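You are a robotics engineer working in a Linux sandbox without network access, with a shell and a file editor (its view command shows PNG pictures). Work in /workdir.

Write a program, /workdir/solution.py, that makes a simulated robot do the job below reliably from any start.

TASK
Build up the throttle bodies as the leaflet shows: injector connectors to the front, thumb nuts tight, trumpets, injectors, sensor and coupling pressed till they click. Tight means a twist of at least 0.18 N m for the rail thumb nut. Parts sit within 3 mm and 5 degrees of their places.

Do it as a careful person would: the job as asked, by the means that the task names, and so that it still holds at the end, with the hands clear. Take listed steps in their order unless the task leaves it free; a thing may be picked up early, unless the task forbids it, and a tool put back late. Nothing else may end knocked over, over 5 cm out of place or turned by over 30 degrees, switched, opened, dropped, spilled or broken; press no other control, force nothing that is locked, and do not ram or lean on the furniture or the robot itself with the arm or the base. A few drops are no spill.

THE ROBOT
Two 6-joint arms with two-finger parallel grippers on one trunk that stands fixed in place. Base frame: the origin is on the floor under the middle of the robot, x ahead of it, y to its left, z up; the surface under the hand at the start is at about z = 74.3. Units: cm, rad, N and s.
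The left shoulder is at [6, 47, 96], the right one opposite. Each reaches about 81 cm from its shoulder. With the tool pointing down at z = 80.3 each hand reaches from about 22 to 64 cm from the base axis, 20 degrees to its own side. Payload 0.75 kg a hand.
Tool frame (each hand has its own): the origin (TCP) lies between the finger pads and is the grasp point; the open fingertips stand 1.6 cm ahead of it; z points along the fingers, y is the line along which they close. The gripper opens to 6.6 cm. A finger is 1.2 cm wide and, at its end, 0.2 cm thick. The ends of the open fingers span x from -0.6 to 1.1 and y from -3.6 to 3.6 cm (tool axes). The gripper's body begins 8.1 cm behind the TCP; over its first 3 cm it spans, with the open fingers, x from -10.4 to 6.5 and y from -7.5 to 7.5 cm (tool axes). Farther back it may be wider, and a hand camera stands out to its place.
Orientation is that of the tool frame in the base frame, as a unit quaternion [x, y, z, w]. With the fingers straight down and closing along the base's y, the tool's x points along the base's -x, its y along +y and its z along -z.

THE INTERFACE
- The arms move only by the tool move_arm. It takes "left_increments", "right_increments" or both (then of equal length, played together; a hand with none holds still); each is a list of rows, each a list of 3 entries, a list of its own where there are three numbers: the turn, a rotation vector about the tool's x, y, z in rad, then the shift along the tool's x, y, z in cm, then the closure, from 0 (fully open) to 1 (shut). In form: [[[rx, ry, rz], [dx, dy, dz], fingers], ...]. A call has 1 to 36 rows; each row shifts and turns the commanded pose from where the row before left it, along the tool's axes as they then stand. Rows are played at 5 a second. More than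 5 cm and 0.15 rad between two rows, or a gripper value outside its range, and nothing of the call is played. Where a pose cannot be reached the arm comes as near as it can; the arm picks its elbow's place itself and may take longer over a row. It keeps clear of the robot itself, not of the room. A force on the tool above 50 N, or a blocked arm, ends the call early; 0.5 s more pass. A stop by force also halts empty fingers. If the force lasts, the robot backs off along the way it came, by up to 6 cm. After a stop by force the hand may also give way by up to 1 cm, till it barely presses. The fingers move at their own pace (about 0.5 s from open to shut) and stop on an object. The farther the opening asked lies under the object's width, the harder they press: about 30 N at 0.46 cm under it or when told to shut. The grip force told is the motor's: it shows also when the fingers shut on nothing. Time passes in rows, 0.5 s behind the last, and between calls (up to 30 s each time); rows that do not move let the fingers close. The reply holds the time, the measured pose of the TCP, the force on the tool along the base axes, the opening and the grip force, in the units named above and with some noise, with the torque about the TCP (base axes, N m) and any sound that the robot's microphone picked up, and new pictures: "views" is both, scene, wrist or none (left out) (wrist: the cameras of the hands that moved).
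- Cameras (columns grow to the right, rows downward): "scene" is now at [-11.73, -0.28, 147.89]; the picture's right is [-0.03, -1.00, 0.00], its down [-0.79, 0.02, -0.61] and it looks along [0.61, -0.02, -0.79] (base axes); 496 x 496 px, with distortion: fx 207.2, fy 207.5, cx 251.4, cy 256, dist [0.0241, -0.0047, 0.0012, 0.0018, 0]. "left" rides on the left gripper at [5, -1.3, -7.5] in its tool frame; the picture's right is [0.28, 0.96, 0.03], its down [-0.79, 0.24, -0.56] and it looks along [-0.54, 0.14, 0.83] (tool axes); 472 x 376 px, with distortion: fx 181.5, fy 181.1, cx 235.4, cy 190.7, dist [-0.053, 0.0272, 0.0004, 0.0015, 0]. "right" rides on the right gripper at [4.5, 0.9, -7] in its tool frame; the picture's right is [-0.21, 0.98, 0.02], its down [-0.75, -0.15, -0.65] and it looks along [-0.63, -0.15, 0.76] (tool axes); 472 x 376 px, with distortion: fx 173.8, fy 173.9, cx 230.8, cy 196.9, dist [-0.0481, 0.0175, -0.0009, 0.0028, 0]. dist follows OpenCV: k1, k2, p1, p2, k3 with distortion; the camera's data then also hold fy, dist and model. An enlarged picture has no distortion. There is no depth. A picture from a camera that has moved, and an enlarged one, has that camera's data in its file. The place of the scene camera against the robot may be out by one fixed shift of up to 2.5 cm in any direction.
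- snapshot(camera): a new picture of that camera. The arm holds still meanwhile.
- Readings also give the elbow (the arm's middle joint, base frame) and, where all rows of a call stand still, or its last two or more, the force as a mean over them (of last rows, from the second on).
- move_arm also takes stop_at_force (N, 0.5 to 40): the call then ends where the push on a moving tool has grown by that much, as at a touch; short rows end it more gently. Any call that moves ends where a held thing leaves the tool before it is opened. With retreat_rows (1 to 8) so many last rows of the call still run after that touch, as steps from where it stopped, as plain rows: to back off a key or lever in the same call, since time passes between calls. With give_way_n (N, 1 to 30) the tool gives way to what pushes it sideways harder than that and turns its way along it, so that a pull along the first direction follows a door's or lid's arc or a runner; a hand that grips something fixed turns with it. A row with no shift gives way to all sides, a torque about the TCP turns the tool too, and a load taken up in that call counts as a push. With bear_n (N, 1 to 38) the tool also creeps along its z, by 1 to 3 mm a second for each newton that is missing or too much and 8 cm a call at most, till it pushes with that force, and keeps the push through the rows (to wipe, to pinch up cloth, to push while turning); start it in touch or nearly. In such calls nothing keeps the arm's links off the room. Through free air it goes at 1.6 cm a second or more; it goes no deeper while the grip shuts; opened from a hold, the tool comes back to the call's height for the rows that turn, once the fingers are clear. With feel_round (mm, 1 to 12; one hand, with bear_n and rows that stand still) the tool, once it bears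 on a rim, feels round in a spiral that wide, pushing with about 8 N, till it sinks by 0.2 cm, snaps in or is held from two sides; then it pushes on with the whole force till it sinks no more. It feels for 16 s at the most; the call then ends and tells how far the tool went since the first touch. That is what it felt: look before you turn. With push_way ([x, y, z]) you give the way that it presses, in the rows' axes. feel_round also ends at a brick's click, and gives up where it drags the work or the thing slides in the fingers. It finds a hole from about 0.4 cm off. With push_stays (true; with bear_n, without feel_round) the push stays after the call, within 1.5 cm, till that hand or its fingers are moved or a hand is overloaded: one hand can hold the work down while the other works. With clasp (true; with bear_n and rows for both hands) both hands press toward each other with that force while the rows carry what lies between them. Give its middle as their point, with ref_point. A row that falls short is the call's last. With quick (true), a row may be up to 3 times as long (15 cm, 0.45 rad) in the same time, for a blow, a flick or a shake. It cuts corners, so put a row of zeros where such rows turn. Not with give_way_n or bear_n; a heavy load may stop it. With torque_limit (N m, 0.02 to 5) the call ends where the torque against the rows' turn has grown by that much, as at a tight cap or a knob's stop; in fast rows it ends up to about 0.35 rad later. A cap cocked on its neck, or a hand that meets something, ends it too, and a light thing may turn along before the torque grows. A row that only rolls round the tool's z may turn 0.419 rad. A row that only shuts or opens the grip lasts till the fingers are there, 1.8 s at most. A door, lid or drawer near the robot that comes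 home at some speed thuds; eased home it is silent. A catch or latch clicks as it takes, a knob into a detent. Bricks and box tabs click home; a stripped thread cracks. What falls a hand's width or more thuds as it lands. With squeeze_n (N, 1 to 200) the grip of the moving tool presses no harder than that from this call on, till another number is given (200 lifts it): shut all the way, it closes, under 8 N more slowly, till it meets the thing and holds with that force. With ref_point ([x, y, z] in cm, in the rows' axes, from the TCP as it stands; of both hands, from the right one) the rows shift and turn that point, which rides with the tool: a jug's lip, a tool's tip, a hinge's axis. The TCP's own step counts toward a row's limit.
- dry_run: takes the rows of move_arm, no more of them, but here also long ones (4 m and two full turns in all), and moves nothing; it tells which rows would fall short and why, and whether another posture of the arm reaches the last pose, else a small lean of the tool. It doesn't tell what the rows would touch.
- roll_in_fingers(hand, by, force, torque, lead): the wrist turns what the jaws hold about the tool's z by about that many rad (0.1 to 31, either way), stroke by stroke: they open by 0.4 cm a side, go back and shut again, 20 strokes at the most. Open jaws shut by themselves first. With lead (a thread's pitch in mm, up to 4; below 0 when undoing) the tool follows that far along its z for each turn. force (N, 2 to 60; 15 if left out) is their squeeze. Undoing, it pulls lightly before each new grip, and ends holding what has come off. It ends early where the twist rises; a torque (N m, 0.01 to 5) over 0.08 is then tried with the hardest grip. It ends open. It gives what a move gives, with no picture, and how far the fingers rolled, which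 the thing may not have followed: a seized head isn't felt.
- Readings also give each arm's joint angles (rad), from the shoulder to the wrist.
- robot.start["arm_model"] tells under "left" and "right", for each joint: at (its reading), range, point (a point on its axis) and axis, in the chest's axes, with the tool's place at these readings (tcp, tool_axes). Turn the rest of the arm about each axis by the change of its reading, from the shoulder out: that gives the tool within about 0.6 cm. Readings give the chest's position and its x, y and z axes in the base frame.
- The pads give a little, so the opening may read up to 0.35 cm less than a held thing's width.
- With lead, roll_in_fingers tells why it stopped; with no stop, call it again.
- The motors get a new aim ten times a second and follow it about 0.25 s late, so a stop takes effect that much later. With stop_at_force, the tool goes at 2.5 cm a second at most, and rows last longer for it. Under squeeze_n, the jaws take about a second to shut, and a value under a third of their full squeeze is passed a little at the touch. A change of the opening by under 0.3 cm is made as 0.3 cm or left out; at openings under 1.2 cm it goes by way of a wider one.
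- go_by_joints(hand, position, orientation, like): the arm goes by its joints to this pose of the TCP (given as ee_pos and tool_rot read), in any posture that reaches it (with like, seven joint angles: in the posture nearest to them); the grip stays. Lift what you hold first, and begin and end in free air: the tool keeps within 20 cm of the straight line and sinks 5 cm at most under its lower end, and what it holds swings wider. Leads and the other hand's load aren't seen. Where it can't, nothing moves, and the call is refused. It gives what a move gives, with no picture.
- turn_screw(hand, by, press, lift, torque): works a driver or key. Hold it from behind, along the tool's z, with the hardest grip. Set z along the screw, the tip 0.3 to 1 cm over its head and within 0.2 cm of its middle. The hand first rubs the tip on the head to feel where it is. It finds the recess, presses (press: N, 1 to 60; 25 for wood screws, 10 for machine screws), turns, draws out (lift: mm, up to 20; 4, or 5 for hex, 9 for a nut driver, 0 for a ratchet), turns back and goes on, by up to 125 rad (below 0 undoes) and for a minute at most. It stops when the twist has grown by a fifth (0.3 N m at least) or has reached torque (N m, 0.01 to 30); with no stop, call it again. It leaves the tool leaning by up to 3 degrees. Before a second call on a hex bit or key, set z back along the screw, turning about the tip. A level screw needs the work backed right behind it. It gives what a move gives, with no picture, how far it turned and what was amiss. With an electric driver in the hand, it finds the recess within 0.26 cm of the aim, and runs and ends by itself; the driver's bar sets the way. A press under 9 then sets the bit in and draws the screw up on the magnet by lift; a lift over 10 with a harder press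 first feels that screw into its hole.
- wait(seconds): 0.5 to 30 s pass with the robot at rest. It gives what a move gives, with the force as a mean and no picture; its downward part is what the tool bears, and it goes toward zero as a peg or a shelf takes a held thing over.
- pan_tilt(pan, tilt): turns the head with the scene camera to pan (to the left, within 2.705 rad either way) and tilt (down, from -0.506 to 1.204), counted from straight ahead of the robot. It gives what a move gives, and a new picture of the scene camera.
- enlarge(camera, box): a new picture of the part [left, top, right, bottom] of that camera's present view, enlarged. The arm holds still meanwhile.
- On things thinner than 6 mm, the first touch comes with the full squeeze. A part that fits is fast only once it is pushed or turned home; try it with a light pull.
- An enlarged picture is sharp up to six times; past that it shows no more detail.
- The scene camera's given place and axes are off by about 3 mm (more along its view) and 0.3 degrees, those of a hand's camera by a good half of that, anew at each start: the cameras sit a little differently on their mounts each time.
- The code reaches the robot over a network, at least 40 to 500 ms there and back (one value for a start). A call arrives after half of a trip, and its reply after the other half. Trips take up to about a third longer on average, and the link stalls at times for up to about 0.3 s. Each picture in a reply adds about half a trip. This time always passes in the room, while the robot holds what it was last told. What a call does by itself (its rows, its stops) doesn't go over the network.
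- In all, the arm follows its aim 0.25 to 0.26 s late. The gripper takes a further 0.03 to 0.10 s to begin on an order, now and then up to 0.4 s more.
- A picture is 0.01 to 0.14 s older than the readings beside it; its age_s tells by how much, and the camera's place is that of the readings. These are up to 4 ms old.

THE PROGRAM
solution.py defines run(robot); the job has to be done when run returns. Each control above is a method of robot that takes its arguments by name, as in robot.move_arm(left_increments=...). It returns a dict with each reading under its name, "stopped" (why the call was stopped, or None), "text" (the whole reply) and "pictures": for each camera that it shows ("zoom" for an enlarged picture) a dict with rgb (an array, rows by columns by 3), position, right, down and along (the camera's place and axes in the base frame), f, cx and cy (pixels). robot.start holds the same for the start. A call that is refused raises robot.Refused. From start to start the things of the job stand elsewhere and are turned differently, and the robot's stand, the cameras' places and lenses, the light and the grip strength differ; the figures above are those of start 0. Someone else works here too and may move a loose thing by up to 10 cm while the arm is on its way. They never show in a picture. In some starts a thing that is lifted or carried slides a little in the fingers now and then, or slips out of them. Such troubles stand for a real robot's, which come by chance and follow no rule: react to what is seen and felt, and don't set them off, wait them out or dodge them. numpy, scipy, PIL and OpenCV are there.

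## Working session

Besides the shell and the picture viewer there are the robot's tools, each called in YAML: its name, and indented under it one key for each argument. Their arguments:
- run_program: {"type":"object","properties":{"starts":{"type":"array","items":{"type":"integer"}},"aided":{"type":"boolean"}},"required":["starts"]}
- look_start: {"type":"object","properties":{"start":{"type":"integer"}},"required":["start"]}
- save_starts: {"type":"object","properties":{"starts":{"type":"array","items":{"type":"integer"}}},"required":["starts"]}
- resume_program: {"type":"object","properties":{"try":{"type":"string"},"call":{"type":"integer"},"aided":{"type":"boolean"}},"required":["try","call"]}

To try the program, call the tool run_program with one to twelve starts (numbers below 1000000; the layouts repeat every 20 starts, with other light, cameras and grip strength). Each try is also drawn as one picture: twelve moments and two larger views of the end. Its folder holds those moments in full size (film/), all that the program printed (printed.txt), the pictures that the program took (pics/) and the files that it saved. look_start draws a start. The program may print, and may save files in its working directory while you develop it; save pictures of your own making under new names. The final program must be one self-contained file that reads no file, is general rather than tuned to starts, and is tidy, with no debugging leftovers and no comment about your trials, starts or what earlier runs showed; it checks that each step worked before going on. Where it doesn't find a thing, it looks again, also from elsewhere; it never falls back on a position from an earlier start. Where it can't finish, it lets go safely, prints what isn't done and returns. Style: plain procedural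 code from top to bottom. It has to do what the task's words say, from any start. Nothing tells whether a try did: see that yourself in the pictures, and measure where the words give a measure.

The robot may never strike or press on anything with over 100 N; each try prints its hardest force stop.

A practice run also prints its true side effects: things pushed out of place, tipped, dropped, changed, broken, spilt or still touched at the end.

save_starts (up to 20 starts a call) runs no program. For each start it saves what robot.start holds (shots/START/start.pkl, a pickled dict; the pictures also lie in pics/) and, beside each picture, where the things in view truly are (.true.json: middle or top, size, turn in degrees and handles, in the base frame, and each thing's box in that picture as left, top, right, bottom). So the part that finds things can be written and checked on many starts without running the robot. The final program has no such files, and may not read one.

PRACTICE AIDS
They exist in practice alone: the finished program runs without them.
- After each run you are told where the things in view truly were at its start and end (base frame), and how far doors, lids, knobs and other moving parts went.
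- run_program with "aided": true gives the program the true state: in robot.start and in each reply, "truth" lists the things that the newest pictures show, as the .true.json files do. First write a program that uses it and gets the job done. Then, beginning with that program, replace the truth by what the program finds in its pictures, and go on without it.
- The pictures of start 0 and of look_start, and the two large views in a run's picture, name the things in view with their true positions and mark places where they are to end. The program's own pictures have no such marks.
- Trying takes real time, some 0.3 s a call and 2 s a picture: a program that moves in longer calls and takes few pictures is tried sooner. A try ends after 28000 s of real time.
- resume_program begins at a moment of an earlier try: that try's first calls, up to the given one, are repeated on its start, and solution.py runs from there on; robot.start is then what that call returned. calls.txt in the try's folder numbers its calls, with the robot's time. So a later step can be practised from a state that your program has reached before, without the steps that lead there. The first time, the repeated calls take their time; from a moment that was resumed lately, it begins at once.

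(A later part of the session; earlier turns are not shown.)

View /workdir/tmp/a.png

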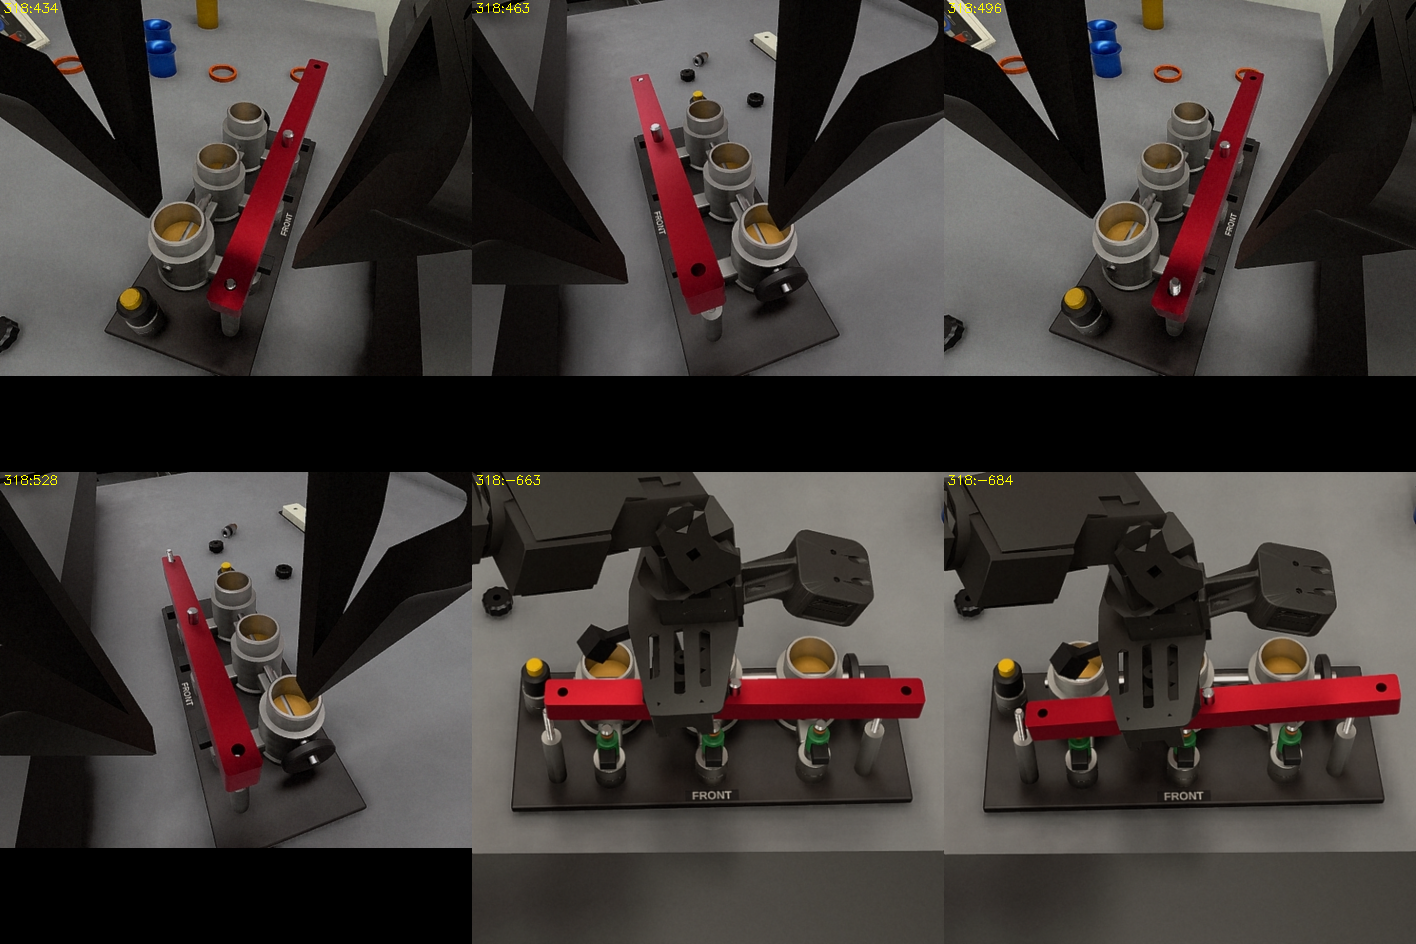

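```bash
cd /workdir && wc -l src/*.py && cat src/g_plan.py
```

```text
   70 src/a_geometry.py
  150 src/b_shapes.py
  285 src/c_vision.py
  289 src/d_arms.py
  117 src/e_calibrate.py
  205 src/f_survey.py
  201 src/g_plan.py
  226 src/h_handle.py
  282 src/i_fit.py
  195 src/j_run.py
 2020 total
# ---------------------------------------------------------------- planning

# Per part: the height at which it is gripped; how far the fingertips reach past that; its width there; the opening
# that clears it; how far above its seat it first meets the bank; and below what height it has entered.
PARTS = {
    'sensor': Record(grip=2.4, bite=0.7, width=2.2, opening=3.4, entry=1.2, entered=0.8),
    'injector': Record(grip=4.9, bite=0.5, width=1.25, opening=2.4, entry=1.2, entered=0.8),
    'rail': Record(grip=1.4, bite=0.8, width=2.0, opening=3.2, entry=3.6, entered=2.6),
    'nut': Record(grip=1.0, bite=0.55, width=2.55, opening=3.8, entry=1.6, entered=1.25),
    'coupling': Record(grip=1.5, bite=0.7, width=1.8, opening=3.0, entry=1.2, entered=1.0),
    'ring': Record(grip=0.4, bite=0.25, width=4.6, opening=0.9, entry=0, entered=0),
    'short trumpet': Record(grip=3.85, bite=1.0, width=5.5, opening=6.6, entry=1.0, entered=0.7),
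    'long trumpet': Record(grip=6.05, bite=1.0, width=5.5, opening=6.6, entry=1.0, entered=0.7),
}
NIPPLE = Record(grip=2.7, bite=0.4, width=0.8, opening=2.4, entry=0)
TUBE = Record(grip=1.6, bite=0.8, width=4.6, opening=6.6, entry=0)
NECK = 1.7
TABLE_SIDE = 62  # how far the table surely reaches to either side of the middle of the laid-out parts


def hand_shape(gap):
    """The hand behind its fingers' ends, roughly."""
    key = 'hand', round(gap, 1)
    if key not in job.shapes:
        blocks = [box((-2.6, 2.8), (side * (gap / 2 + 0.3), side * (gap / 2 + 2.3)), (-8, -3), 'k') for side in (1, -1)]
        blocks += [box((-3, 3), (-7.5, 7.5), (-10, -8.1), 'k'), box((-10.4, -3), (-2.6, 2.6), (-12, -8.1), 'k'),
                   box((3.3, 7), (-3, 3), (-10, -6.8), 'k'), box((-3, 3), (-3, 3), (-23, -10), 'k')]
        job.shapes[key] = make_shape([], blocks, mesh=2.0)
    return job.shapes[key]


def surroundings(*left_out):
    """A search tree of the skins of all things but these."""
    return cKDTree(np.vstack([apply(thing.pose, shape_of(thing.kind).cloud) for thing in job.things
                              if not any(thing is other for other in left_out)]))


def distance(tree, points, limit=2.5):
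    return min(limit, tree.query(points, distance_upper_bound=limit)[0].min())


def deck_room(hand, points):
    """How far points keep from the robot's deck."""
    x, _, z = (points - shoulder(hand)).T
    return np.maximum(x - 13.5, z + 12).min()


def clearance(hand, pose, gap, tree, load=None):
    """How much room the hand has to spare: to the things, the table and the robot's deck."""
    fingers, body = apply(pose, finger_shape(round(gap, 1)).cloud[::5]), apply(pose, hand_shape(gap).cloud)
    if load is not None:
        fingers = np.vstack([fingers, apply(pose, load)])
    return min(distance(tree, fingers), distance(tree, body, 3.3) - 0.8, body[:, 2].min() - job.table - 0.6,
               deck_room(hand, np.vstack([fingers, body])) - 0.8)


def raised(hand, pose, height):
    """The pose so much higher, and drawn in if the arm would not reach that."""
    wrist = apply(pose, (0, 0, -HAND_LENGTH)) + height * UP - shoulder(hand)
    excess = norm(wrist[:2]) - np.sqrt(max((STRETCH + 0.4) ** 2 - wrist[2] ** 2, 0))
    return shift(*-max(excess, 0) * unit(wrist[:2]), height) @ pose


def travel(hand, pose):
    """Takes the hand and its load to a pose: up, over whatever lies between, and down."""
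    arm, start = job.arms[hand], tool_pose(hand)
    tree, gap = surroundings(arm.load), max(finger_gap(hand), OPEN * (1 - arm.closure))
    load = apply(inverse(arm.grasp), shape_of(arm.load.kind).cloud[::8]) if arm.load else None
    for top in pose[2, 3] + np.arange(2, 24, 2):
        rise, fall = ([joints_for(hand, raised(hand, end, height))
                       for height in np.linspace(0, max(top - end[2, 3], 0), int(max(top - end[2, 3], 0) / 2.5 + 1.9))]
                      for end in (start, pose))
        across = np.linspace(rise[-1], fall[-1], int(max(abs(fall[-1] - rise[-1]) * (24, 24, 16, 10, 10, 9))) + 2)
        if all(clearance(hand, true_pose(hand, joints, job.errors[hand]), gap, tree, load) > 2.3 for joints in across):
            break
    follow(hand, np.clip(rise[1:] + list(across) + fall[::-1], LOWEST - 0.1, HIGHEST + 0.02), pace=4.5)
    if arm.load:
        arm.load.pose = held_pose(hand)


def park(hand):
    if norm(step_of(inverse(rest_pose(hand)) @ tool_pose(hand))[:3]) > 4:
        travel(hand, rest_pose(hand))


def grasps(part, data, most_lean):
    """Ways to hold a part, as tool poses in its frame."""
    up = part.pose[2, :3]
    if data is PARTS['rail']:
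        turns = [shift(x=x * job.scale) @ turn(z=way) for x, way in product((-2.2, 2.2), (0, np.pi)) if up[2] > 0.7]
    elif abs(up[2]) < 0.7:
        turns = [turn(z=bearing(up)) @ turn(y=np.pi / 2) @ turn(z=way) for way in (0, np.pi)]
    else:
        turns = [turn(x=np.pi * (up[2] < 0)) @ turn(z=way * DEG) for way in range(0, 360, 15)]
    foot = apply(part.pose, shape_of(part.kind).cloud)[:, 2].min()
    tips = FINGERTIP + np.array(list(product((-0.5, 0.5), (-data.opening / 2, data.opening / 2), [0])))
    for axes, lean in product(turns, range(-16, most_lean + 1, 8)):
        grasp = shift(z=data.grip * job.scale) @ axes @ pointing(0, lean * DEG) @ shift(*(data.bite * UP - FINGERTIP))
        yield shift(*up * max(0, foot + 0.15 - apply(part.pose @ grasp, tips)[:, 2].min())) @ grasp


def posture_cost(hand, pose, gap, tree, known):
    """How awkward a tool pose is; infinite where the arm cannot take it."""
    key = hand, gap, (pose.round(2) + 0.0).tobytes()
    if key not in known:
        known[key] = np.inf
        if pose[2, 2] < -0.45 and reachable(hand, pose) and reachable(hand, shift(z=3) @ pose):
            room = clearance(hand, pose, gap, tree)
            if room > 0.25:
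                span = norm(apply(pose, (0, 0, -HAND_LENGTH)) - shoulder(hand))
                known[key] = (0.6 / min(room, 1.5) ** 2 + max(0, span - 55.5) ** 2 / 5 + 5.5 * (1 + pose[2, 2])
                              + (joints_for(hand, pose)[5] / 5) ** 2 + 0.15 * (pose[2, 0] > 0.05) + 8 * abs(pose[2, 1]))
    return known[key]


def plan(part, goals, hands=HANDS, far=False):
    """The cheapest hand and grasp that take a part to one of these (pose, cost) goals; the cost may be infinite.

    To be righted or fetched from afar, the rail may be taken by its nipple and a ring with leaning fingers.
    A trumpet that stands on its bell is taken by its tube.
    """
    on_bell = 'trumpet' in part.kind and part.pose[2, 2] < -0.7
    data = NIPPLE if part.kind == 'rail' and far else TUBE if on_bell else PARTS[part.kind]
    tree, known, opening = surroundings(part), {}, max(data.opening, data.width)
    best = Record(cost=np.inf)
    options = [(posture_cost(hand, part.pose @ grasp, opening, tree, known), hand, grasp)
               for hand, grasp in product(hands, grasps(part, data, 16 if part.kind == 'ring' and not far else 56))]
    for (cost, hand, grasp), (goal, extra) in product(sorted(options, key=lambda option: option[0]), goals):
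        if cost + extra + 0.3 < best.cost:
            total = cost + extra + posture_cost(hand, goal @ grasp, opening - 0.4, tree, known)
            if total < best.cost:
                best = Record(part=part, data=data, hand=hand, grasp=grasp, goal=goal, cost=total)
    return best


def best_goal(hand, goals):
    """The goal that a hand's load is most easily taken to, or None. It is a little more lenient than a plan."""
    arm, tree = job.arms[hand], surroundings(job.arms[hand].load)
    costs = [extra + min(posture_cost(hand, shift(z=rise) @ goal @ arm.grasp, finger_gap(hand) + wider, tree, {})
                         for rise, wider in ((0.3, 0), (-0.2, 0.9))) for goal, extra in goals]
    return goals[np.argmin(costs)][0] if min(costs, default=np.inf) < np.inf else None


def fitting_hands(part, goals):
    """The hands that could take a part to one of some goals, if it lay ready for them."""
    data, tree = PARTS[part.kind], surroundings(part)
    poses = [goal @ grasp for (goal, _), grasp in product(goals, grasps(part, data, 48))]
    return [hand for hand in HANDS if any(posture_cost(hand, pose, data.opening, tree, {}) < np.inf for pose in poses)]


def seat_goals(kind, seat):
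    """The poses in which a part may be set on its seat. An injector that faces wrongly has to be set again.

    A peg, which cannot be stood on the table to be gripped anew, goes in a little aslant if need be.
    """
    spins = range(0, 360, 180 if kind == 'rail' else 30)
    slants = [(0, 0)] + list(7 * DEG * circle(1, 1)) * (kind in PEGS)
    return [(job.bank.pose @ seat @ turn(*slant) @ turn(z=spin * DEG),
             6 * (kind == 'injector' and spin != 0) + 12 * any(slant)) for slant, spin in product(slants, spins)]


def free_goals(part, shunned=(), hands=HANDS):
    """Free places on the table near a part and some hands: upright if that can be, else lying ready to be righted."""
    rests = [pose for pose in resting_poses(part.kind, job.table) if pose[2, 2] < 0.9 or part.kind not in PEGS]
    rests = [max(rests, key=lambda pose: pose[2, 2]), min(rests, key=lambda pose: abs(pose[2, 2]))]
    tree, place, goals = surroundings(part), centre_of(part)[:2], []
    data = NIPPLE if part.kind == 'rail' else PARTS[part.kind]
    ground, lane = cKDTree(tree.data[::3, :2]), cKDTree(np.vstack([swept_by([job.bank.pose]), *shunned]))
    inverted = part.pose[2, 2] < -0.7
    for rest in rests[:1] if part.pose[2, 2] > 0.7 or part.kind in PEGS else rests[1:] if inverted else rests:
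        lying, some = rest[2, 2] < 0.9, []
        if lying and abs(part.pose[2, 2]) < 0.7:
            rest = rest @ turn(z=bearing(rest[2]) - bearing(part.pose[2]))
        ways = sorted(grasps(Record(kind=part.kind, pose=rest), data, 48), key=lambda way: way[2, 2]) if lying else []
        righting = ways[:2] + ways[-2:] if inverted else ways[:2]
        for x, y, spin in product(range(27, 60, 4), range(-58, 59, 4), range(0, 360, 30)):
            pose, hand = shift(x, y) @ turn(z=spin * DEG) @ rest, nearest_hand((x, y), hands)
            outline, span = apply(pose, shape_of(part.kind).cloud[::60])[:, :2], norm(shoulder(hand)[:2] - (x, y))
            handy = 28 < span < 63 and abs(y - job.middle) < TABLE_SIDE
            if handy and distance(ground, outline, 4) > 3.5 and distance(lane, outline, 6) > 5:
                cost = norm(place - (x, y)) / 30 + ((span - 43) / 20) ** 2
                cost += max(56, span, norm(shoulder(nearest_hand(place))[:2] - (x, y))) - 56
                cost += sum(4 + min(15, posture_cost(hand, pose @ way, data.opening, tree, {})) for way in righting)
                some.append((pose, cost))
        goals += sorted(some, key=lambda goal: goal[1])[:72]
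    rolls = range(0, 360, 30) if inverted else [0]
    return [(pose @ turn(z=roll * DEG), cost) for pose, cost in goals for roll in rolls]


def tow_goals(part):
    """The places a hand's breadth nearer to a shoulder to which a part has a free way over the table."""
    tree, cloud, goals = surroundings(part), apply(part.pose, shape_of(part.kind).cloud[::20]), []
    line = (shoulder(nearest_hand(centre_of(part))) - centre_of(part))[:2]
    for way, length in product(circle(12, 3), (7, 12)):
        step = np.r_[length * way, 0]
        gain = norm(line) - norm(line - step[:2])
        if gain > 3 and all(distance(tree, cloud + k / 5 * step) > 0.4 * k for k in range(1, 6)):
            goals.append((shift(*step) @ part.pose, 3 - gain / 4))
    return goals
```

```bash
cd /workdir && cat src/h_handle.py
```

```text
# ---------------------------------------------------------------- handling

def see_load(hand):
    """Fits the held part afresh, since it may have slid or swung in the fingers. A ring has to show outside both."""
    arm, tool = job.arms[hand], tool_pose(hand)
    part, part.pose = arm.load, held_pose(hand)
    if part.kind == 'ring':
        points = np.vstack([np.zeros((0, 3))] + rubber(close_up(hand, part, 1.5), centre_of(part)))
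        ends = apply(tool, [(1, side * (finger_gap(hand) / 2 + 0.5), 1.3) for side in (1, -1)])
        pose, score = part.pose, all(np.sum(norm((points - end)[:, :2], axis=1) < 0.6) > 10 for end in ends)
    else:
        spread = [0.25, 0.1, 0.25, 0.015, 0.1, 0.05]
        pose, score = match(close_up(hand, part), part.kind, [part.pose], 0.7, spread, tool[:3, :3])
        if score < SURE + 0.08:
            swings = [nudge(np.r_[0, 0, 0, angle * DEG * tool[:3, 1]], apply(tool, (0.3, 0, 1))) @ part.pose
                      for angle in sorted(range(-48, 49, 8), key=abs)]
            swung, better = match(close_up(hand, part, 1.5), part.kind, swings, 1.5, spread, tool[:3, :3])
            if better > score + 0.05:
                pose, score = swung, better
    if score < SURE - 0.07 or finger_gap(hand) < 0.3:
        raise Trouble(f'the {part.kind} is not in the fingers as it should be')
    part.pose, arm.grasp = pose, inverse(pose) @ tool


def see_rail(hand):
    """The hand's camera looks along the held rail, so the head's tells where it is lengthwise against the bank."""
    arm, tool = job.arms[hand], tool_pose(hand)
    across = close_up('scene', job.bank)
    seen, _ = match(across, 'bank', [level(job.bank.pose)], 1.0, [0.5, 0.5, 0.1, 0.002, 0.002, 0.05])
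    across.pose = job.bank.pose @ inverse(seen) @ across.pose
    pose, _, _ = fit([screen(across, arm.load), close_up(hand, arm.load)], shape_of('rail'), arm.load.pose,
                     [1, 0.1, 0.2, 0.015, 0.06, 0.03], tool[:3, :3], reaches=(14, 12, 10, 8, 6, 4, 3, 2, 2))
    arm.load.pose, arm.grasp = pose, inverse(pose) @ tool


def slide_rail(picture, pose):
    """The rail's long edges do not tell where it is lengthwise; gives the pose slid to where it covers most red."""
    line = np.array([(x, 0.5, 2.1) for x in np.arange(-25, 25, 0.25)]) * job.scale
    line = line[in_view(picture, shape_of('rail'), pose, line)]
    red = at_pixels(colour_maps(picture)['r'], project(picture, apply(pose, line))) - 0.3
    gains = {x: red[abs(line[:, 0] - x) < 12.8 * job.scale].sum() - 0.1 * abs(x) for x in np.arange(-12, 12, 0.25)}
    slide = max(gains, key=gains.get)
    return pose @ shift(x=slide * (abs(slide) > 1.5))


def see_loose(hand, part):
    """Fits a loose part afresh from close by, and makes sure that it lies where and how it was thought to."""
    picture, was, place = close_up(hand, part, 1.2), part.pose[2, 2], centre_of(part)
    spread = [0.8, 0.8, 0.3, 0.01, 0.01, 0.15]
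    if part.kind == 'rail' and part.seat is None:
        part.pose = slide_rail(picture, match(picture, 'rail', [part.pose], 1.5, spread)[0])
    guesses = [shift(z=rise) @ part.pose for rise in (0, 0.6, -0.6)]
    guesses += [shift(*centre_of(part)[:2]) @ turn(z=bearing(part.pose[:, 0])) @ pose
                for pose in resting_poses(part.kind, job.table) if abs(pose[2, 2] - was) > 0.5]
    part.pose, score = match(picture, part.kind, guesses, 1.5, spread)
    if score < SURE:
        forget(part)
    if score < SURE or abs(part.pose[2, 2] - was) > 0.5 or norm(centre_of(part) - place) > 2.5:
        raise Trouble(f'the {part.kind} does not lie as it did')


def grip(way):
    """Takes hold of a part in a planned way, after a look at it from above."""
    part, data, hand, grasp, arm = way.part, way.data, way.hand, way.grasp, job.arms[way.hand]
    park(HANDS[hand == 'left'])
    arm.closure = 1 - max(data.opening, 4.5) / OPEN
    back = unit(UP - (part.pose @ grasp)[:3, 2])
    travel(hand, backed_off(hand, part.pose @ grasp, 5 * back))
    see_loose(hand, part)
    arm.closure = 1 - data.opening / OPEN
    settle(hand, shift(*3 * back) @ part.pose @ grasp, within=0.3, slack=0.6)
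    settle(hand, shift(*(data.bite + 0.7) * back) @ part.pose @ grasp, within=0.2, slack=0.3)
    if part.kind == 'ring':
        lower(hand, part.pose, grasp, -1.5)
    else:
        settle(hand, part.pose @ grasp, within=0.15)
    if part.kind == 'ring' or touching(hand):
        relax(hand)
    set_fingers(hand, data.width * job.scale if part.kind == 'ring' else 0)
    if abs(finger_gap(hand) + 0.15 - data.width * job.scale) > 0.55 or finger_gap(hand) < 0.3:
        if part.seat is None:
            forget(part)
        raise Trouble(f'the fingers missed the {part.kind}')
    arm.load, part.seat = part, None
    arm.grasp = grasp if part.kind == 'ring' else inverse(part.pose) @ tool_pose(hand)


def pick(way):
    """Grips a part, lifts it and checks that it came along."""
    grip(way)
    creep(way.hand, shift(z=4 if way.part.kind == 'ring' else max(2.5, way.data.entry + 1)) @ tool_pose(way.hand))
    see_load(way.hand)


def lower(hand, goal, grasp, least=-0.6):
    """Lowers a frame that rides with the tool toward a pose until it bears on something; gives its height there.

    After the first stretch it is no longer steered, but left to what guides it.
    """
    heights = [np.inf, np.inf]
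    while True:
        heights.append((tool_pose(hand) @ inverse(grasp) - goal)[2, 3])
        if heights[-3] - heights[-1] < 0.12 or heights[-1] < least or touching(hand):
            return heights[-1]
        pose = tool_pose(hand) if heights[2] - heights[-1] > 1.5 else shift(z=heights[-1]) @ goal @ grasp
        creep(hand, shift(z=-0.35) @ pose, inverse(grasp)[:3, 3])


def line_up(hand, seat, planned):
    """Holds the load over its seat, allowing for how it is seen to have left the planned grasp."""
    arm, part = job.arms[hand], job.arms[hand].load
    rise = (PARTS[part.kind].entry * job.scale + 2) * UP
    for look in range(4):
        swing = norm(step_of(inverse(planned) @ arm.grasp)[3:])
        if swing > 8 * DEG and best_goal(hand, [(job.bank.pose @ seat, 0)]) is None:
            raise Trouble(f'the {part.kind} has swung in the fingers')
        above = backed_off(hand, job.bank.pose @ seat @ arm.grasp, rise)
        (glide if norm((above - tool_pose(hand))[:2, 3]) < 4 else travel)(hand, above)
        part.pose = held_pose(hand)
        see_bank(hand)
        see_load(hand)
        if part.kind == 'rail':
            see_rail(hand)
        change = step_of(backed_off(hand, job.bank.pose @ seat @ arm.grasp, rise) @ inverse(above), above[:3, 3])
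        if norm(change[3:5]) + (part.kind == 'rail') * norm(change[:2]) / HAND_LENGTH < (1.5 + look / 2) * DEG:
            break


def dab(hand, goal, number):
    """Sets the load down on its goal, or with each number farther beside it; tells whether it has entered.

    An injector stops short of home, as it cannot be turned any more once it has clicked. The rail has entered as soon
    as one end has, since it would jam on that stud if it were drawn back.
    """
    arm, part = job.arms[hand], job.arms[hand].load
    data, stride = PARTS[part.kind], 0.1 if part.kind == 'rail' else 0.06
    spot = shift(*stride * np.sqrt(number) * turn(z=2.4 * number)[:2, 0]) @ goal
    settle(hand, shift(z=data.entry * job.scale + 0.6) @ spot @ arm.grasp, inverse(arm.grasp)[:3, 3], 0.1, 0.2)
    height = lower(hand, spot, arm.grasp, 0.6 if part.kind == 'injector' else -0.6)
    relax(hand)
    if job.fastened:
        return True
    see_load(hand)
    if part.kind != 'rail':
        return height < data.entered * job.scale and norm((part.pose - goal)[:2, 3]) < 0.65
    see_rail(hand)
    offset = inverse(goal) @ part.pose
    return min(height, offset[2, 3] - abs(offset[2, 0]) * STUD_X[0] + 0.2) < data.entered * job.scale


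def press(hand, depth):
    """Pushes straight down, harder and harder, until something clicks or the hand has sunk by the depth."""
    arm, floor = job.arms[hand], tool_pose(hand)[2, 3] - depth
    rest, give = arm.aim, jacobian(hand, read_joints(hand), FINGERTIP)[2] / 100 / STIFFNESS
    for force in range(3, 60, 3):
        if job.fastened or norm(job.reply[hand + '_contact_force']) > 37 or tool_pose(hand)[2, 3] < floor:
            break
        command(hand, [rest - force * give] * 3)
    job.efforts += not job.fastened
    command(hand, [rest] * 2)


def draw_off(hand, gap):
    """Takes the strain off the arm, opens the fingers and draws them away."""
    relax(hand)
    job.arms[hand].load = None
    set_fingers(hand, gap)
    creep(hand, shift(*3.5 * unit(UP - tool_pose(hand)[:3, 2])) @ tool_pose(hand))


def shed_rail(hand, rail):
    """Looks whether the rail that was just let go clings to a finger, and if so levers it off against the table."""
    tool, picture = tool_pose(hand), close_up(hand, rail)
    lying, clinging = (match(picture, 'rail', [pose], 1.2, [0.4, 0.4, 0.3, 0.05, 0.05, 0.05])[1]
                       for pose in (rail.pose, held_pose(hand)))
    if clinging > max(lying, SURE - 0.1):
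        for pitch in (0.3, -0.3):
            glide(hand, shift(z=-2) @ tool @ turn(y=pitch))
        glide(hand, tool)


def put_down(hand, shunned=(), hands=HANDS):
    """Sets the load down on the table; as it hangs in the fingers, if the arm cannot bring it into any goal's pose."""
    part, grasp = job.arms[hand].load, job.arms[hand].grasp
    goals = free_goals(part, shunned, hands)
    as_held = shift(z=job.table - apply(part.pose, shape_of(part.kind).cloud)[:, 2].min()) @ part.pose
    goal = best_goal(hand, goals + [(shift(*(pose - as_held)[:2, 3]) @ as_held, cost + 50) for pose, cost in goals])
    if goal is None:
        raise Trouble(f'there is no free place for the {part.kind}')
    travel(hand, backed_off(hand, goal @ grasp, 2.5 * UP))
    settle(hand, shift(z=0.9) @ goal @ grasp, within=0.3, slack=0.3)
    if part.kind != 'ring':
        lower(hand, goal, grasp)
    part.pose = goal
    draw_off(hand, PARTS[part.kind].opening)
    if part.kind == 'rail':
        shed_rail(hand, part)


def tow(way):
    """Draws a far ring nearer just over the table, since leaning fingers keep no safe hold of it."""
    step = (way.goal - way.part.pose)[:3, 3]
    grip(way)
    start = tool_pose(way.hand)
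    follow(way.hand, [joints_for(way.hand, shift(*k / 8 * step + min(k, 2) * 0.4 * UP) @ start) for k in range(1, 9)])
    way.part.pose = way.goal
    draw_off(way.hand, way.data.opening)


def insert(hand, seat):
    """Sets the load into or onto a seat on the bank and lets go; a round push fit is pressed home at once."""
    part, planned = job.arms[hand].load, job.arms[hand].grasp
    for number in range(12):
        line_up(hand, seat, planned)
        goal, job.efforts = job.bank.pose @ seat, 0
        entered = dab(hand, goal, number)
        if entered and not job.fastened and part.kind not in ('injector', 'rail', 'nut'):
            press(hand, max((held_pose(hand) - goal)[2, 3], 0) + 0.6)
            entered = job.fastened or (held_pose(hand) - goal)[2, 3] < 0.7
        if entered:
            part.pose = held_pose(hand)
            part.seat = seat if job.fastened else inverse(job.bank.pose) @ part.pose
            return draw_off(hand, PARTS[part.kind].opening)
    raise Trouble(f'the {part.kind} does not go onto its seat')
```

```bash
cd /workdir && cat src/i_fit.py
```

```text
# ---------------------------------------------------------------- work on mounted parts

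# Per part: the height above its foot at which the fingertips work on it, and their opening on the way there.
HOLDS = {'sensor': (3.55, 2.6), 'injector': (4.35, 2.4), 'rail': (4, 3), 'nut': (0.9, 3.8), 'coupling': (2.55, 2.4),
         'short trumpet': (4.0, 4.2), 'long trumpet': (6.2, 4.2)}


def hover(hand, pose):
    """Holds a hand open above a pose over the bank, with the other hand out of the way."""
    park(HANDS[hand == 'left'])
    job.arms[hand].closure = 1 - 5.5 / OPEN
    travel(hand, backed_off(hand, pose, 4.5 * UP))
    see_bank(hand)


def inspect(part, seat):
    """Holds the handier hand over a mounted part and sees how it sits; gives that hand and how it is to point."""
    (height, gap), spot, tree = HOLDS[part.kind], (job.bank.pose @ seat)[:3, 3], surroundings(part)
    tips = shift(*spot + height * job.scale * UP)
    options = [(hand, pointing(bearing(spot - SHOULDERS[hand]), lean * DEG, spin * DEG) @ shift(*-FINGERTIP))
               for hand, lean, spin in product(HANDS, range(0, 41, 8), (0, -40, 40, -80, 80))]
    costs = [posture_cost(hand, tips @ axes, gap, tree, {}) + 20 * (1 + axes[2, 2]) + norm(spot - SHOULDERS[hand]) / 99
             for hand, axes in options]
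    if min(costs) == np.inf:
        raise Trouble(f'no hand reaches the {part.kind}')
    hand, axes = options[np.argmin(costs)]
    hover(hand, tips @ axes)
    picture, home = close_up(hand, part, 1.2), job.bank.pose @ seat
    guesses = [frame(part.pose[:3, :3], apply(home, rise * UP)) for rise in (1.6, 0.8, 0)] + [part.pose]
    if part.kind == 'rail':
        guesses = [home @ shift(z=2.3 * abs(perch)) @ turn(y=6 * DEG * perch) for perch in (0, 1, -1)] + [part.pose]
    pose, score = match(picture, part.kind, guesses, 0.6, [0.07, 0.07, 0.7, 0.04, 0.04, 0.15])
    if score > SURE - 0.07:
        part.pose, part.seat = pose, inverse(job.bank.pose) @ pose
    elif not job.fastened:
        forget(part)
        raise Trouble(f'the {part.kind} is not on its seat')
    return hand, axes


def bear_on_bell(hand, tips, axes):
    """Sets both fingertips into a trumpet's bell. They have to bear evenly, or the trumpet jams on its neck."""
    aim = tips
    for _ in range(4):
        settle(hand, shift(z=0.5) @ aim @ axes, within=0.1, slack=0.3)
        lower(hand, shift(z=-1) @ aim, axes)
        relax(hand)
        error = pose_error(hand, tips @ axes, FINGERTIP)[:2]
        if abs(error @ axes[:2, 1]) < 0.16:
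            break
        aim = shift(*0.7 * error) @ aim


def push_home(hand, axes, part, seat):
    """Presses a part home by its stem, or a trumpet by its bell. An injector is first turned to face the front."""
    arm, (height, gap), bell = job.arms[hand], HOLDS[part.kind], 'trumpet' in part.kind
    tips = shift(*apply(part.pose, height * job.scale * UP))
    arm.closure = 1 - gap * job.scale / OPEN
    if bell:
        bear_on_bell(hand, tips, axes)
    else:
        settle(hand, shift(z=1.5) @ tips @ axes, within=0.1, slack=0.3)
        settle(hand, tips @ axes, within=0.1)
        set_fingers(hand, 0)
    if part.kind == 'injector':
        arm.load, arm.grasp = part, inverse(part.pose) @ tool_pose(hand)
        for _ in range(4):
            see_load(hand)
            error = bearing((inverse(job.bank.pose @ seat) @ part.pose)[:, 0])
            if abs(error) < 1.2 * DEG:
                break
            roll(hand, error)
    press(hand, 1.5)
    draw_off(hand, gap - bell)


def ease_rail(rail, seat):
    """Nudges each end of the rail across its stud, in case it is perched there, and pushes it down.

    Tells whether both ends are then felt to lie on their posts.
    """
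    job.efforts, heights = job.efforts + 1, []
    for hand, x in zip(HANDS, sorted(STUD_X)):
        end, top = (seat @ shift(*np.array(point) * job.scale) for point in ((x, 0, 4.7), (0.82 * x, 0, 2)))
        ways = [pointing(way, lean) @ shift(*-FINGERTIP) for way, lean in product((0, np.pi), (0, 0.2, 0.4))]
        axes = min(ways, key=lambda way: posture_cost(hand, job.bank.pose @ end @ way, 4.5, surroundings(rail), {}))
        hover(hand, job.bank.pose @ end @ axes)
        for side in (0.35, -0.35):
            settle(hand, job.bank.pose @ end @ shift(y=side) @ axes, within=0.15, slack=0.2)
            set_fingers(hand, PARTS['rail'].width * job.scale + 0.15)
            set_fingers(hand, 4.5)
        settle(hand, shift(z=4.6) @ job.bank.pose @ top @ axes, within=0.25, slack=0.3)
        set_fingers(hand, 0.4)
        heights.append(lower(hand, job.bank.pose @ top, axes, -1))
        draw_off(hand, 0.4)
    return np.abs(heights).max() < 0.7


def over_neck(hand, seat, spin=0.0):
    """The tool's pose that has the wrist's axis in line with a neck and the fingertips level with its rim."""
    rim = apply(job.bank.pose @ seat, NECK * job.scale * UP)
    return shift(*rim) @ pointing(bearing(rim - SHOULDERS[hand]), 0, spin) @ shift(z=-FINGERTIP[2])


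def neck_hands(seat):
    """The hands that reach a neck from straight above."""
    hands = [hand for hand in HANDS if reachable(hand, shift(z=1) @ over_neck(hand, seat))]
    if not hands:
        raise Trouble('no hand reaches the neck')
    return hands


def sweep_ring(hand, pose):
    """Works a ring over its neck as a tyre lever would: the fingertips go round on the rim inside it."""
    settle(hand, shift(z=0.35) @ pose, within=0.1)
    set_fingers(hand, 3.3 * job.scale)
    lower(hand, pose, np.eye(4), -0.2)
    relax(hand)
    for angle in (-2.4, 2.4, 0):
        roll(hand, angle - read_joints(hand)[5], step=0.3)
    draw_off(hand, 2.2)


def place_ring(hand, seat):
    """Brings the held ring onto its neck."""
    ring = job.arms[hand].load
    travel(hand, backed_off(hand, over_neck(hand, seat), 2 * UP))
    see_bank(hand)
    see_load(hand)
    ring.seat = seat @ shift(z=NECK * job.scale)
    settle(hand, shift(z=1) @ over_neck(hand, seat), within=0.15, slack=0.3)
    sweep_ring(hand, over_neck(hand, seat))


def centre_ring(hand, offset, seat):
    """Reaches into a ring that lies askew on its neck, draws it to the middle and works it over the rim."""
    pose = over_neck(hand, seat)
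    inside = shift(*np.clip(offset, -1.5, 1.5)) @ pose
    job.arms[hand].closure = 1 - PARTS['ring'].opening / OPEN
    glide(hand, backed_off(hand, inside, 3 * UP))
    settle(hand, shift(z=1.6) @ inside, within=0.2, slack=0.3)
    settle(hand, shift(z=0.55) @ inside, within=0.3)
    sweep_ring(hand, pose)


def check_ring(ring, seat):
    """Tells whether a ring lies round its neck and clear of the rim. One that lies askew is worked on again."""
    hand = nearest_hand(centre_of(ring), neck_hands(seat))
    hover(hand, shift(z=1) @ over_neck(hand, seat))
    rim = apply(job.bank.pose @ seat, NECK * job.scale * UP)
    points = (np.vstack([rim] + rubber(zoom(hand, rim, 4.5), rim)) - rim)[:, :2]
    radii = norm(points, axis=1) / job.scale
    if np.sum(abs(radii - 1.65) < 0.15) > 15:
        centre_ring(hand, (points[radii < 4].min(0) + points[radii < 4].max(0)) / 2, seat)
        return False
    if np.sum(abs(radii - 2.3) < 0.4) < 150:
        forget(ring)
        raise Trouble('the ring is not on its neck')
    return True


def tighten(hand, seat):
    """Runs a nut down its stud stroke by stroke, and tells whether the twist has risen to well over 0.18 N m."""
    spot = apply(job.bank.pose @ seat, HOLDS['nut'][0] * UP)
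    pose = shift(*spot) @ pointing(bearing(spot - SHOULDERS[hand]), 0, -2.5) @ shift(z=-FINGERTIP[2])
    if not reachable(hand, pose):
        raise Trouble('no hand reaches the nut from straight above')
    job.arms[hand].closure = 1 - HOLDS['nut'][1] / OPEN
    follow(hand, [joints_for(hand, backed_off(hand, pose, 3.5 * UP))])
    settle(hand, shift(z=2.2) @ pose, np.zeros(3), within=0.15, slack=0.3)
    settle(hand, pose, np.zeros(3), within=0.1)
    running, gain = [], 0.0
    for _ in range(14):
        set_fingers(hand, 0)
        try:
            roll(hand, 2.2 - read_joints(hand)[5], step=0.25, torque_limit=0.12)
            running.append(twist(hand))
        except Trouble:
            if 'torque' not in str(job.reply['stopped']):
                raise
            for _ in range(12):
                gain = max(gain, twist(hand) - np.median(running[:5] or [0.07]))
                if gain > 0.28 or read_joints(hand)[5] > HIGHEST[5] - 0.1:
                    break
                roll(hand, 0.05)
            roll(hand, -0.04)
        set_fingers(hand, HOLDS['nut'][1])
        if gain > 0.28:
            break
        roll(hand, -2.5 - read_joints(hand)[5])
    glide(hand, shift(z=4) @ tool_pose(hand))
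    anchor(hand)
    return gain > 0.2


# ---------------------------------------------------------------- drawing the bank within reach

WORK_SPOT = np.array([25.5, -4.5])  # from the point between the shoulders


def bank_path(delay):
    """Poses from the bank's place to the work spot; with a delay it comes forward before it goes aside and turns."""
    goal = shift(*(shoulder('left') + shoulder('right'))[:2] / 2 + WORK_SPOT, job.table) @ turn(z=-np.pi / 2)
    step = step_of(goal @ inverse(job.bank.pose), job.bank.pose[:3, 3])
    count = int((norm(step[:3]) + 12 * abs(step[5])) * (1 + delay / 2) / 0.8) + 2
    return [nudge(step * np.r_[share, [share ** (1 + delay)] * 5], job.bank.pose[:3, 3]) @ job.bank.pose
            for share in np.linspace(0, 1, count)]


def first_leg(path):
    """A long way is cut into legs, between which the hands take hold afresh."""
    return path[:int(len(path) / np.ceil(len(path) / 26))]


def swept_by(path):
    """The points of the table that the bank's plate passes over."""
    plate = np.array(list(product(np.linspace(-15, 15, 31), np.linspace(-6, 6, 13), [0]))) * job.scale
    return np.vstack([apply(pose, plate)[:, :2] for pose in path])


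def post_grips(hand, path, *left_out):
    """The tool poses in which a hand holds its post of the bank all along a path, closing along the pull; or None."""
    post = np.array([-np.sign(SHOULDERS[hand][1]) * STUD_X[0], RAIL_Y, 5.4]) * job.scale
    tree, best = surroundings(*left_out), (np.inf, None)
    first, pull = bearing(apply(path[0], post) - SHOULDERS[hand]), unit(apply(path[-1], post) - apply(path[0], post))
    for offset, lean in product(range(-90, 91, 10), range(0, 57, 8)):
        axes = pointing(first + offset * DEG, lean * DEG)
        poses = [shift(*apply(pose, post)) @ axes @ shift(x=-0.2) for pose in path]
        cost = posture_cost(hand, poses[0], 3.4, tree, {}) + 4 - 4 * (axes[:3, 1] @ pull) ** 2 - 3 * axes[2, 2]
        free = deck_room(hand, apply(poses[-1], hand_shape(3.8).cloud)) > 1.5
        if cost < best[0] and free and all(reachable(hand, pose) for pose in poses):
            best = cost, poses
    return best[1]


def slide_bank(delay):
    """Slides the bank over the table by its two posts."""
    grasps_of = {hand: inverse(job.bank.pose) @ post_grips(hand, first_leg(bank_path(delay)))[0] for hand in HANDS}
    for hand, grasp in grasps_of.items():
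        job.arms[hand].closure = 1 - 3.4 / OPEN
        travel(hand, backed_off(hand, job.bank.pose @ grasp, 4 * UP))
        see_bank(hand)
        settle(hand, job.bank.pose @ grasp, within=0.12, slack=0.4)
        set_fingers(hand, 0)
        if abs(finger_gap(hand) - 1.3) > 0.4:
            raise Trouble("the fingers missed the bank's post")
    move_bank(level(job.bank.pose))
    path, rows = first_leg(bank_path(delay)), {}
    for hand in HANDS:
        tool = tool_pose(hand)
        poses = [frame(tool[:3, :3], (pose @ inverse(path[0]) @ tool)[:3, 3]) for pose in path[1:]]
        rows[hand] = rows_for(hand, aims_for(hand, [joints_for(hand, pose) for pose in poses]), 4)
    play(rows)
    relax(*HANDS)
    left, right = (tool_pose(hand)[:2, 3] for hand in HANDS)
    move_bank(shift(*(left + right) / 2, job.table) @ turn(z=bearing(right - left)) @ shift(y=-RAIL_Y * job.scale))
    for hand in HANDS:
        set_fingers(hand, 3.8)
        glide(hand, shift(z=7) @ tool_pose(hand))


def slide_plan():
    """A way to slide the bank past the rack: its delay, the points swept and the parts that lie in the way."""
    loose = loose_parts()
    for delay in (0, 1, 3):
        path = bank_path(delay)
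        lane, end = cKDTree(swept_by(path[3:])), cKDTree(swept_by(path[-1:]))
        grips = {hand: post_grips(hand, first_leg(path)) or post_grips(hand, first_leg(path), *loose) for hand in HANDS}
        if not all(grips.values()):
            continue
        blockers = []
        for thing in loose + things_of('rack'):
            cloud = apply(thing.pose, shape_of(thing.kind).cloud[::10])
            room = min(clearance(hand, pose, 3.8, cKDTree(cloud)) for hand in HANDS for pose in grips[hand][::3])
            if room < 0.5 or distance(lane, cloud[:, :2]) < 1.2 or distance(end, cloud[:, :2], 4) < 3.5:
                blockers.append(thing)
        if all(thing.kind != 'rack' for thing in blockers):
            hands = [apply(pose, hand_shape(3.8).cloud) for hand in HANDS for pose in grips[hand][::3]]
            return delay, [swept_by(path)] + [cloud[cloud[:, 2] < job.table + 8, :2] for cloud in hands], blockers
    raise Trouble('the bank cannot be drawn nearer')
```

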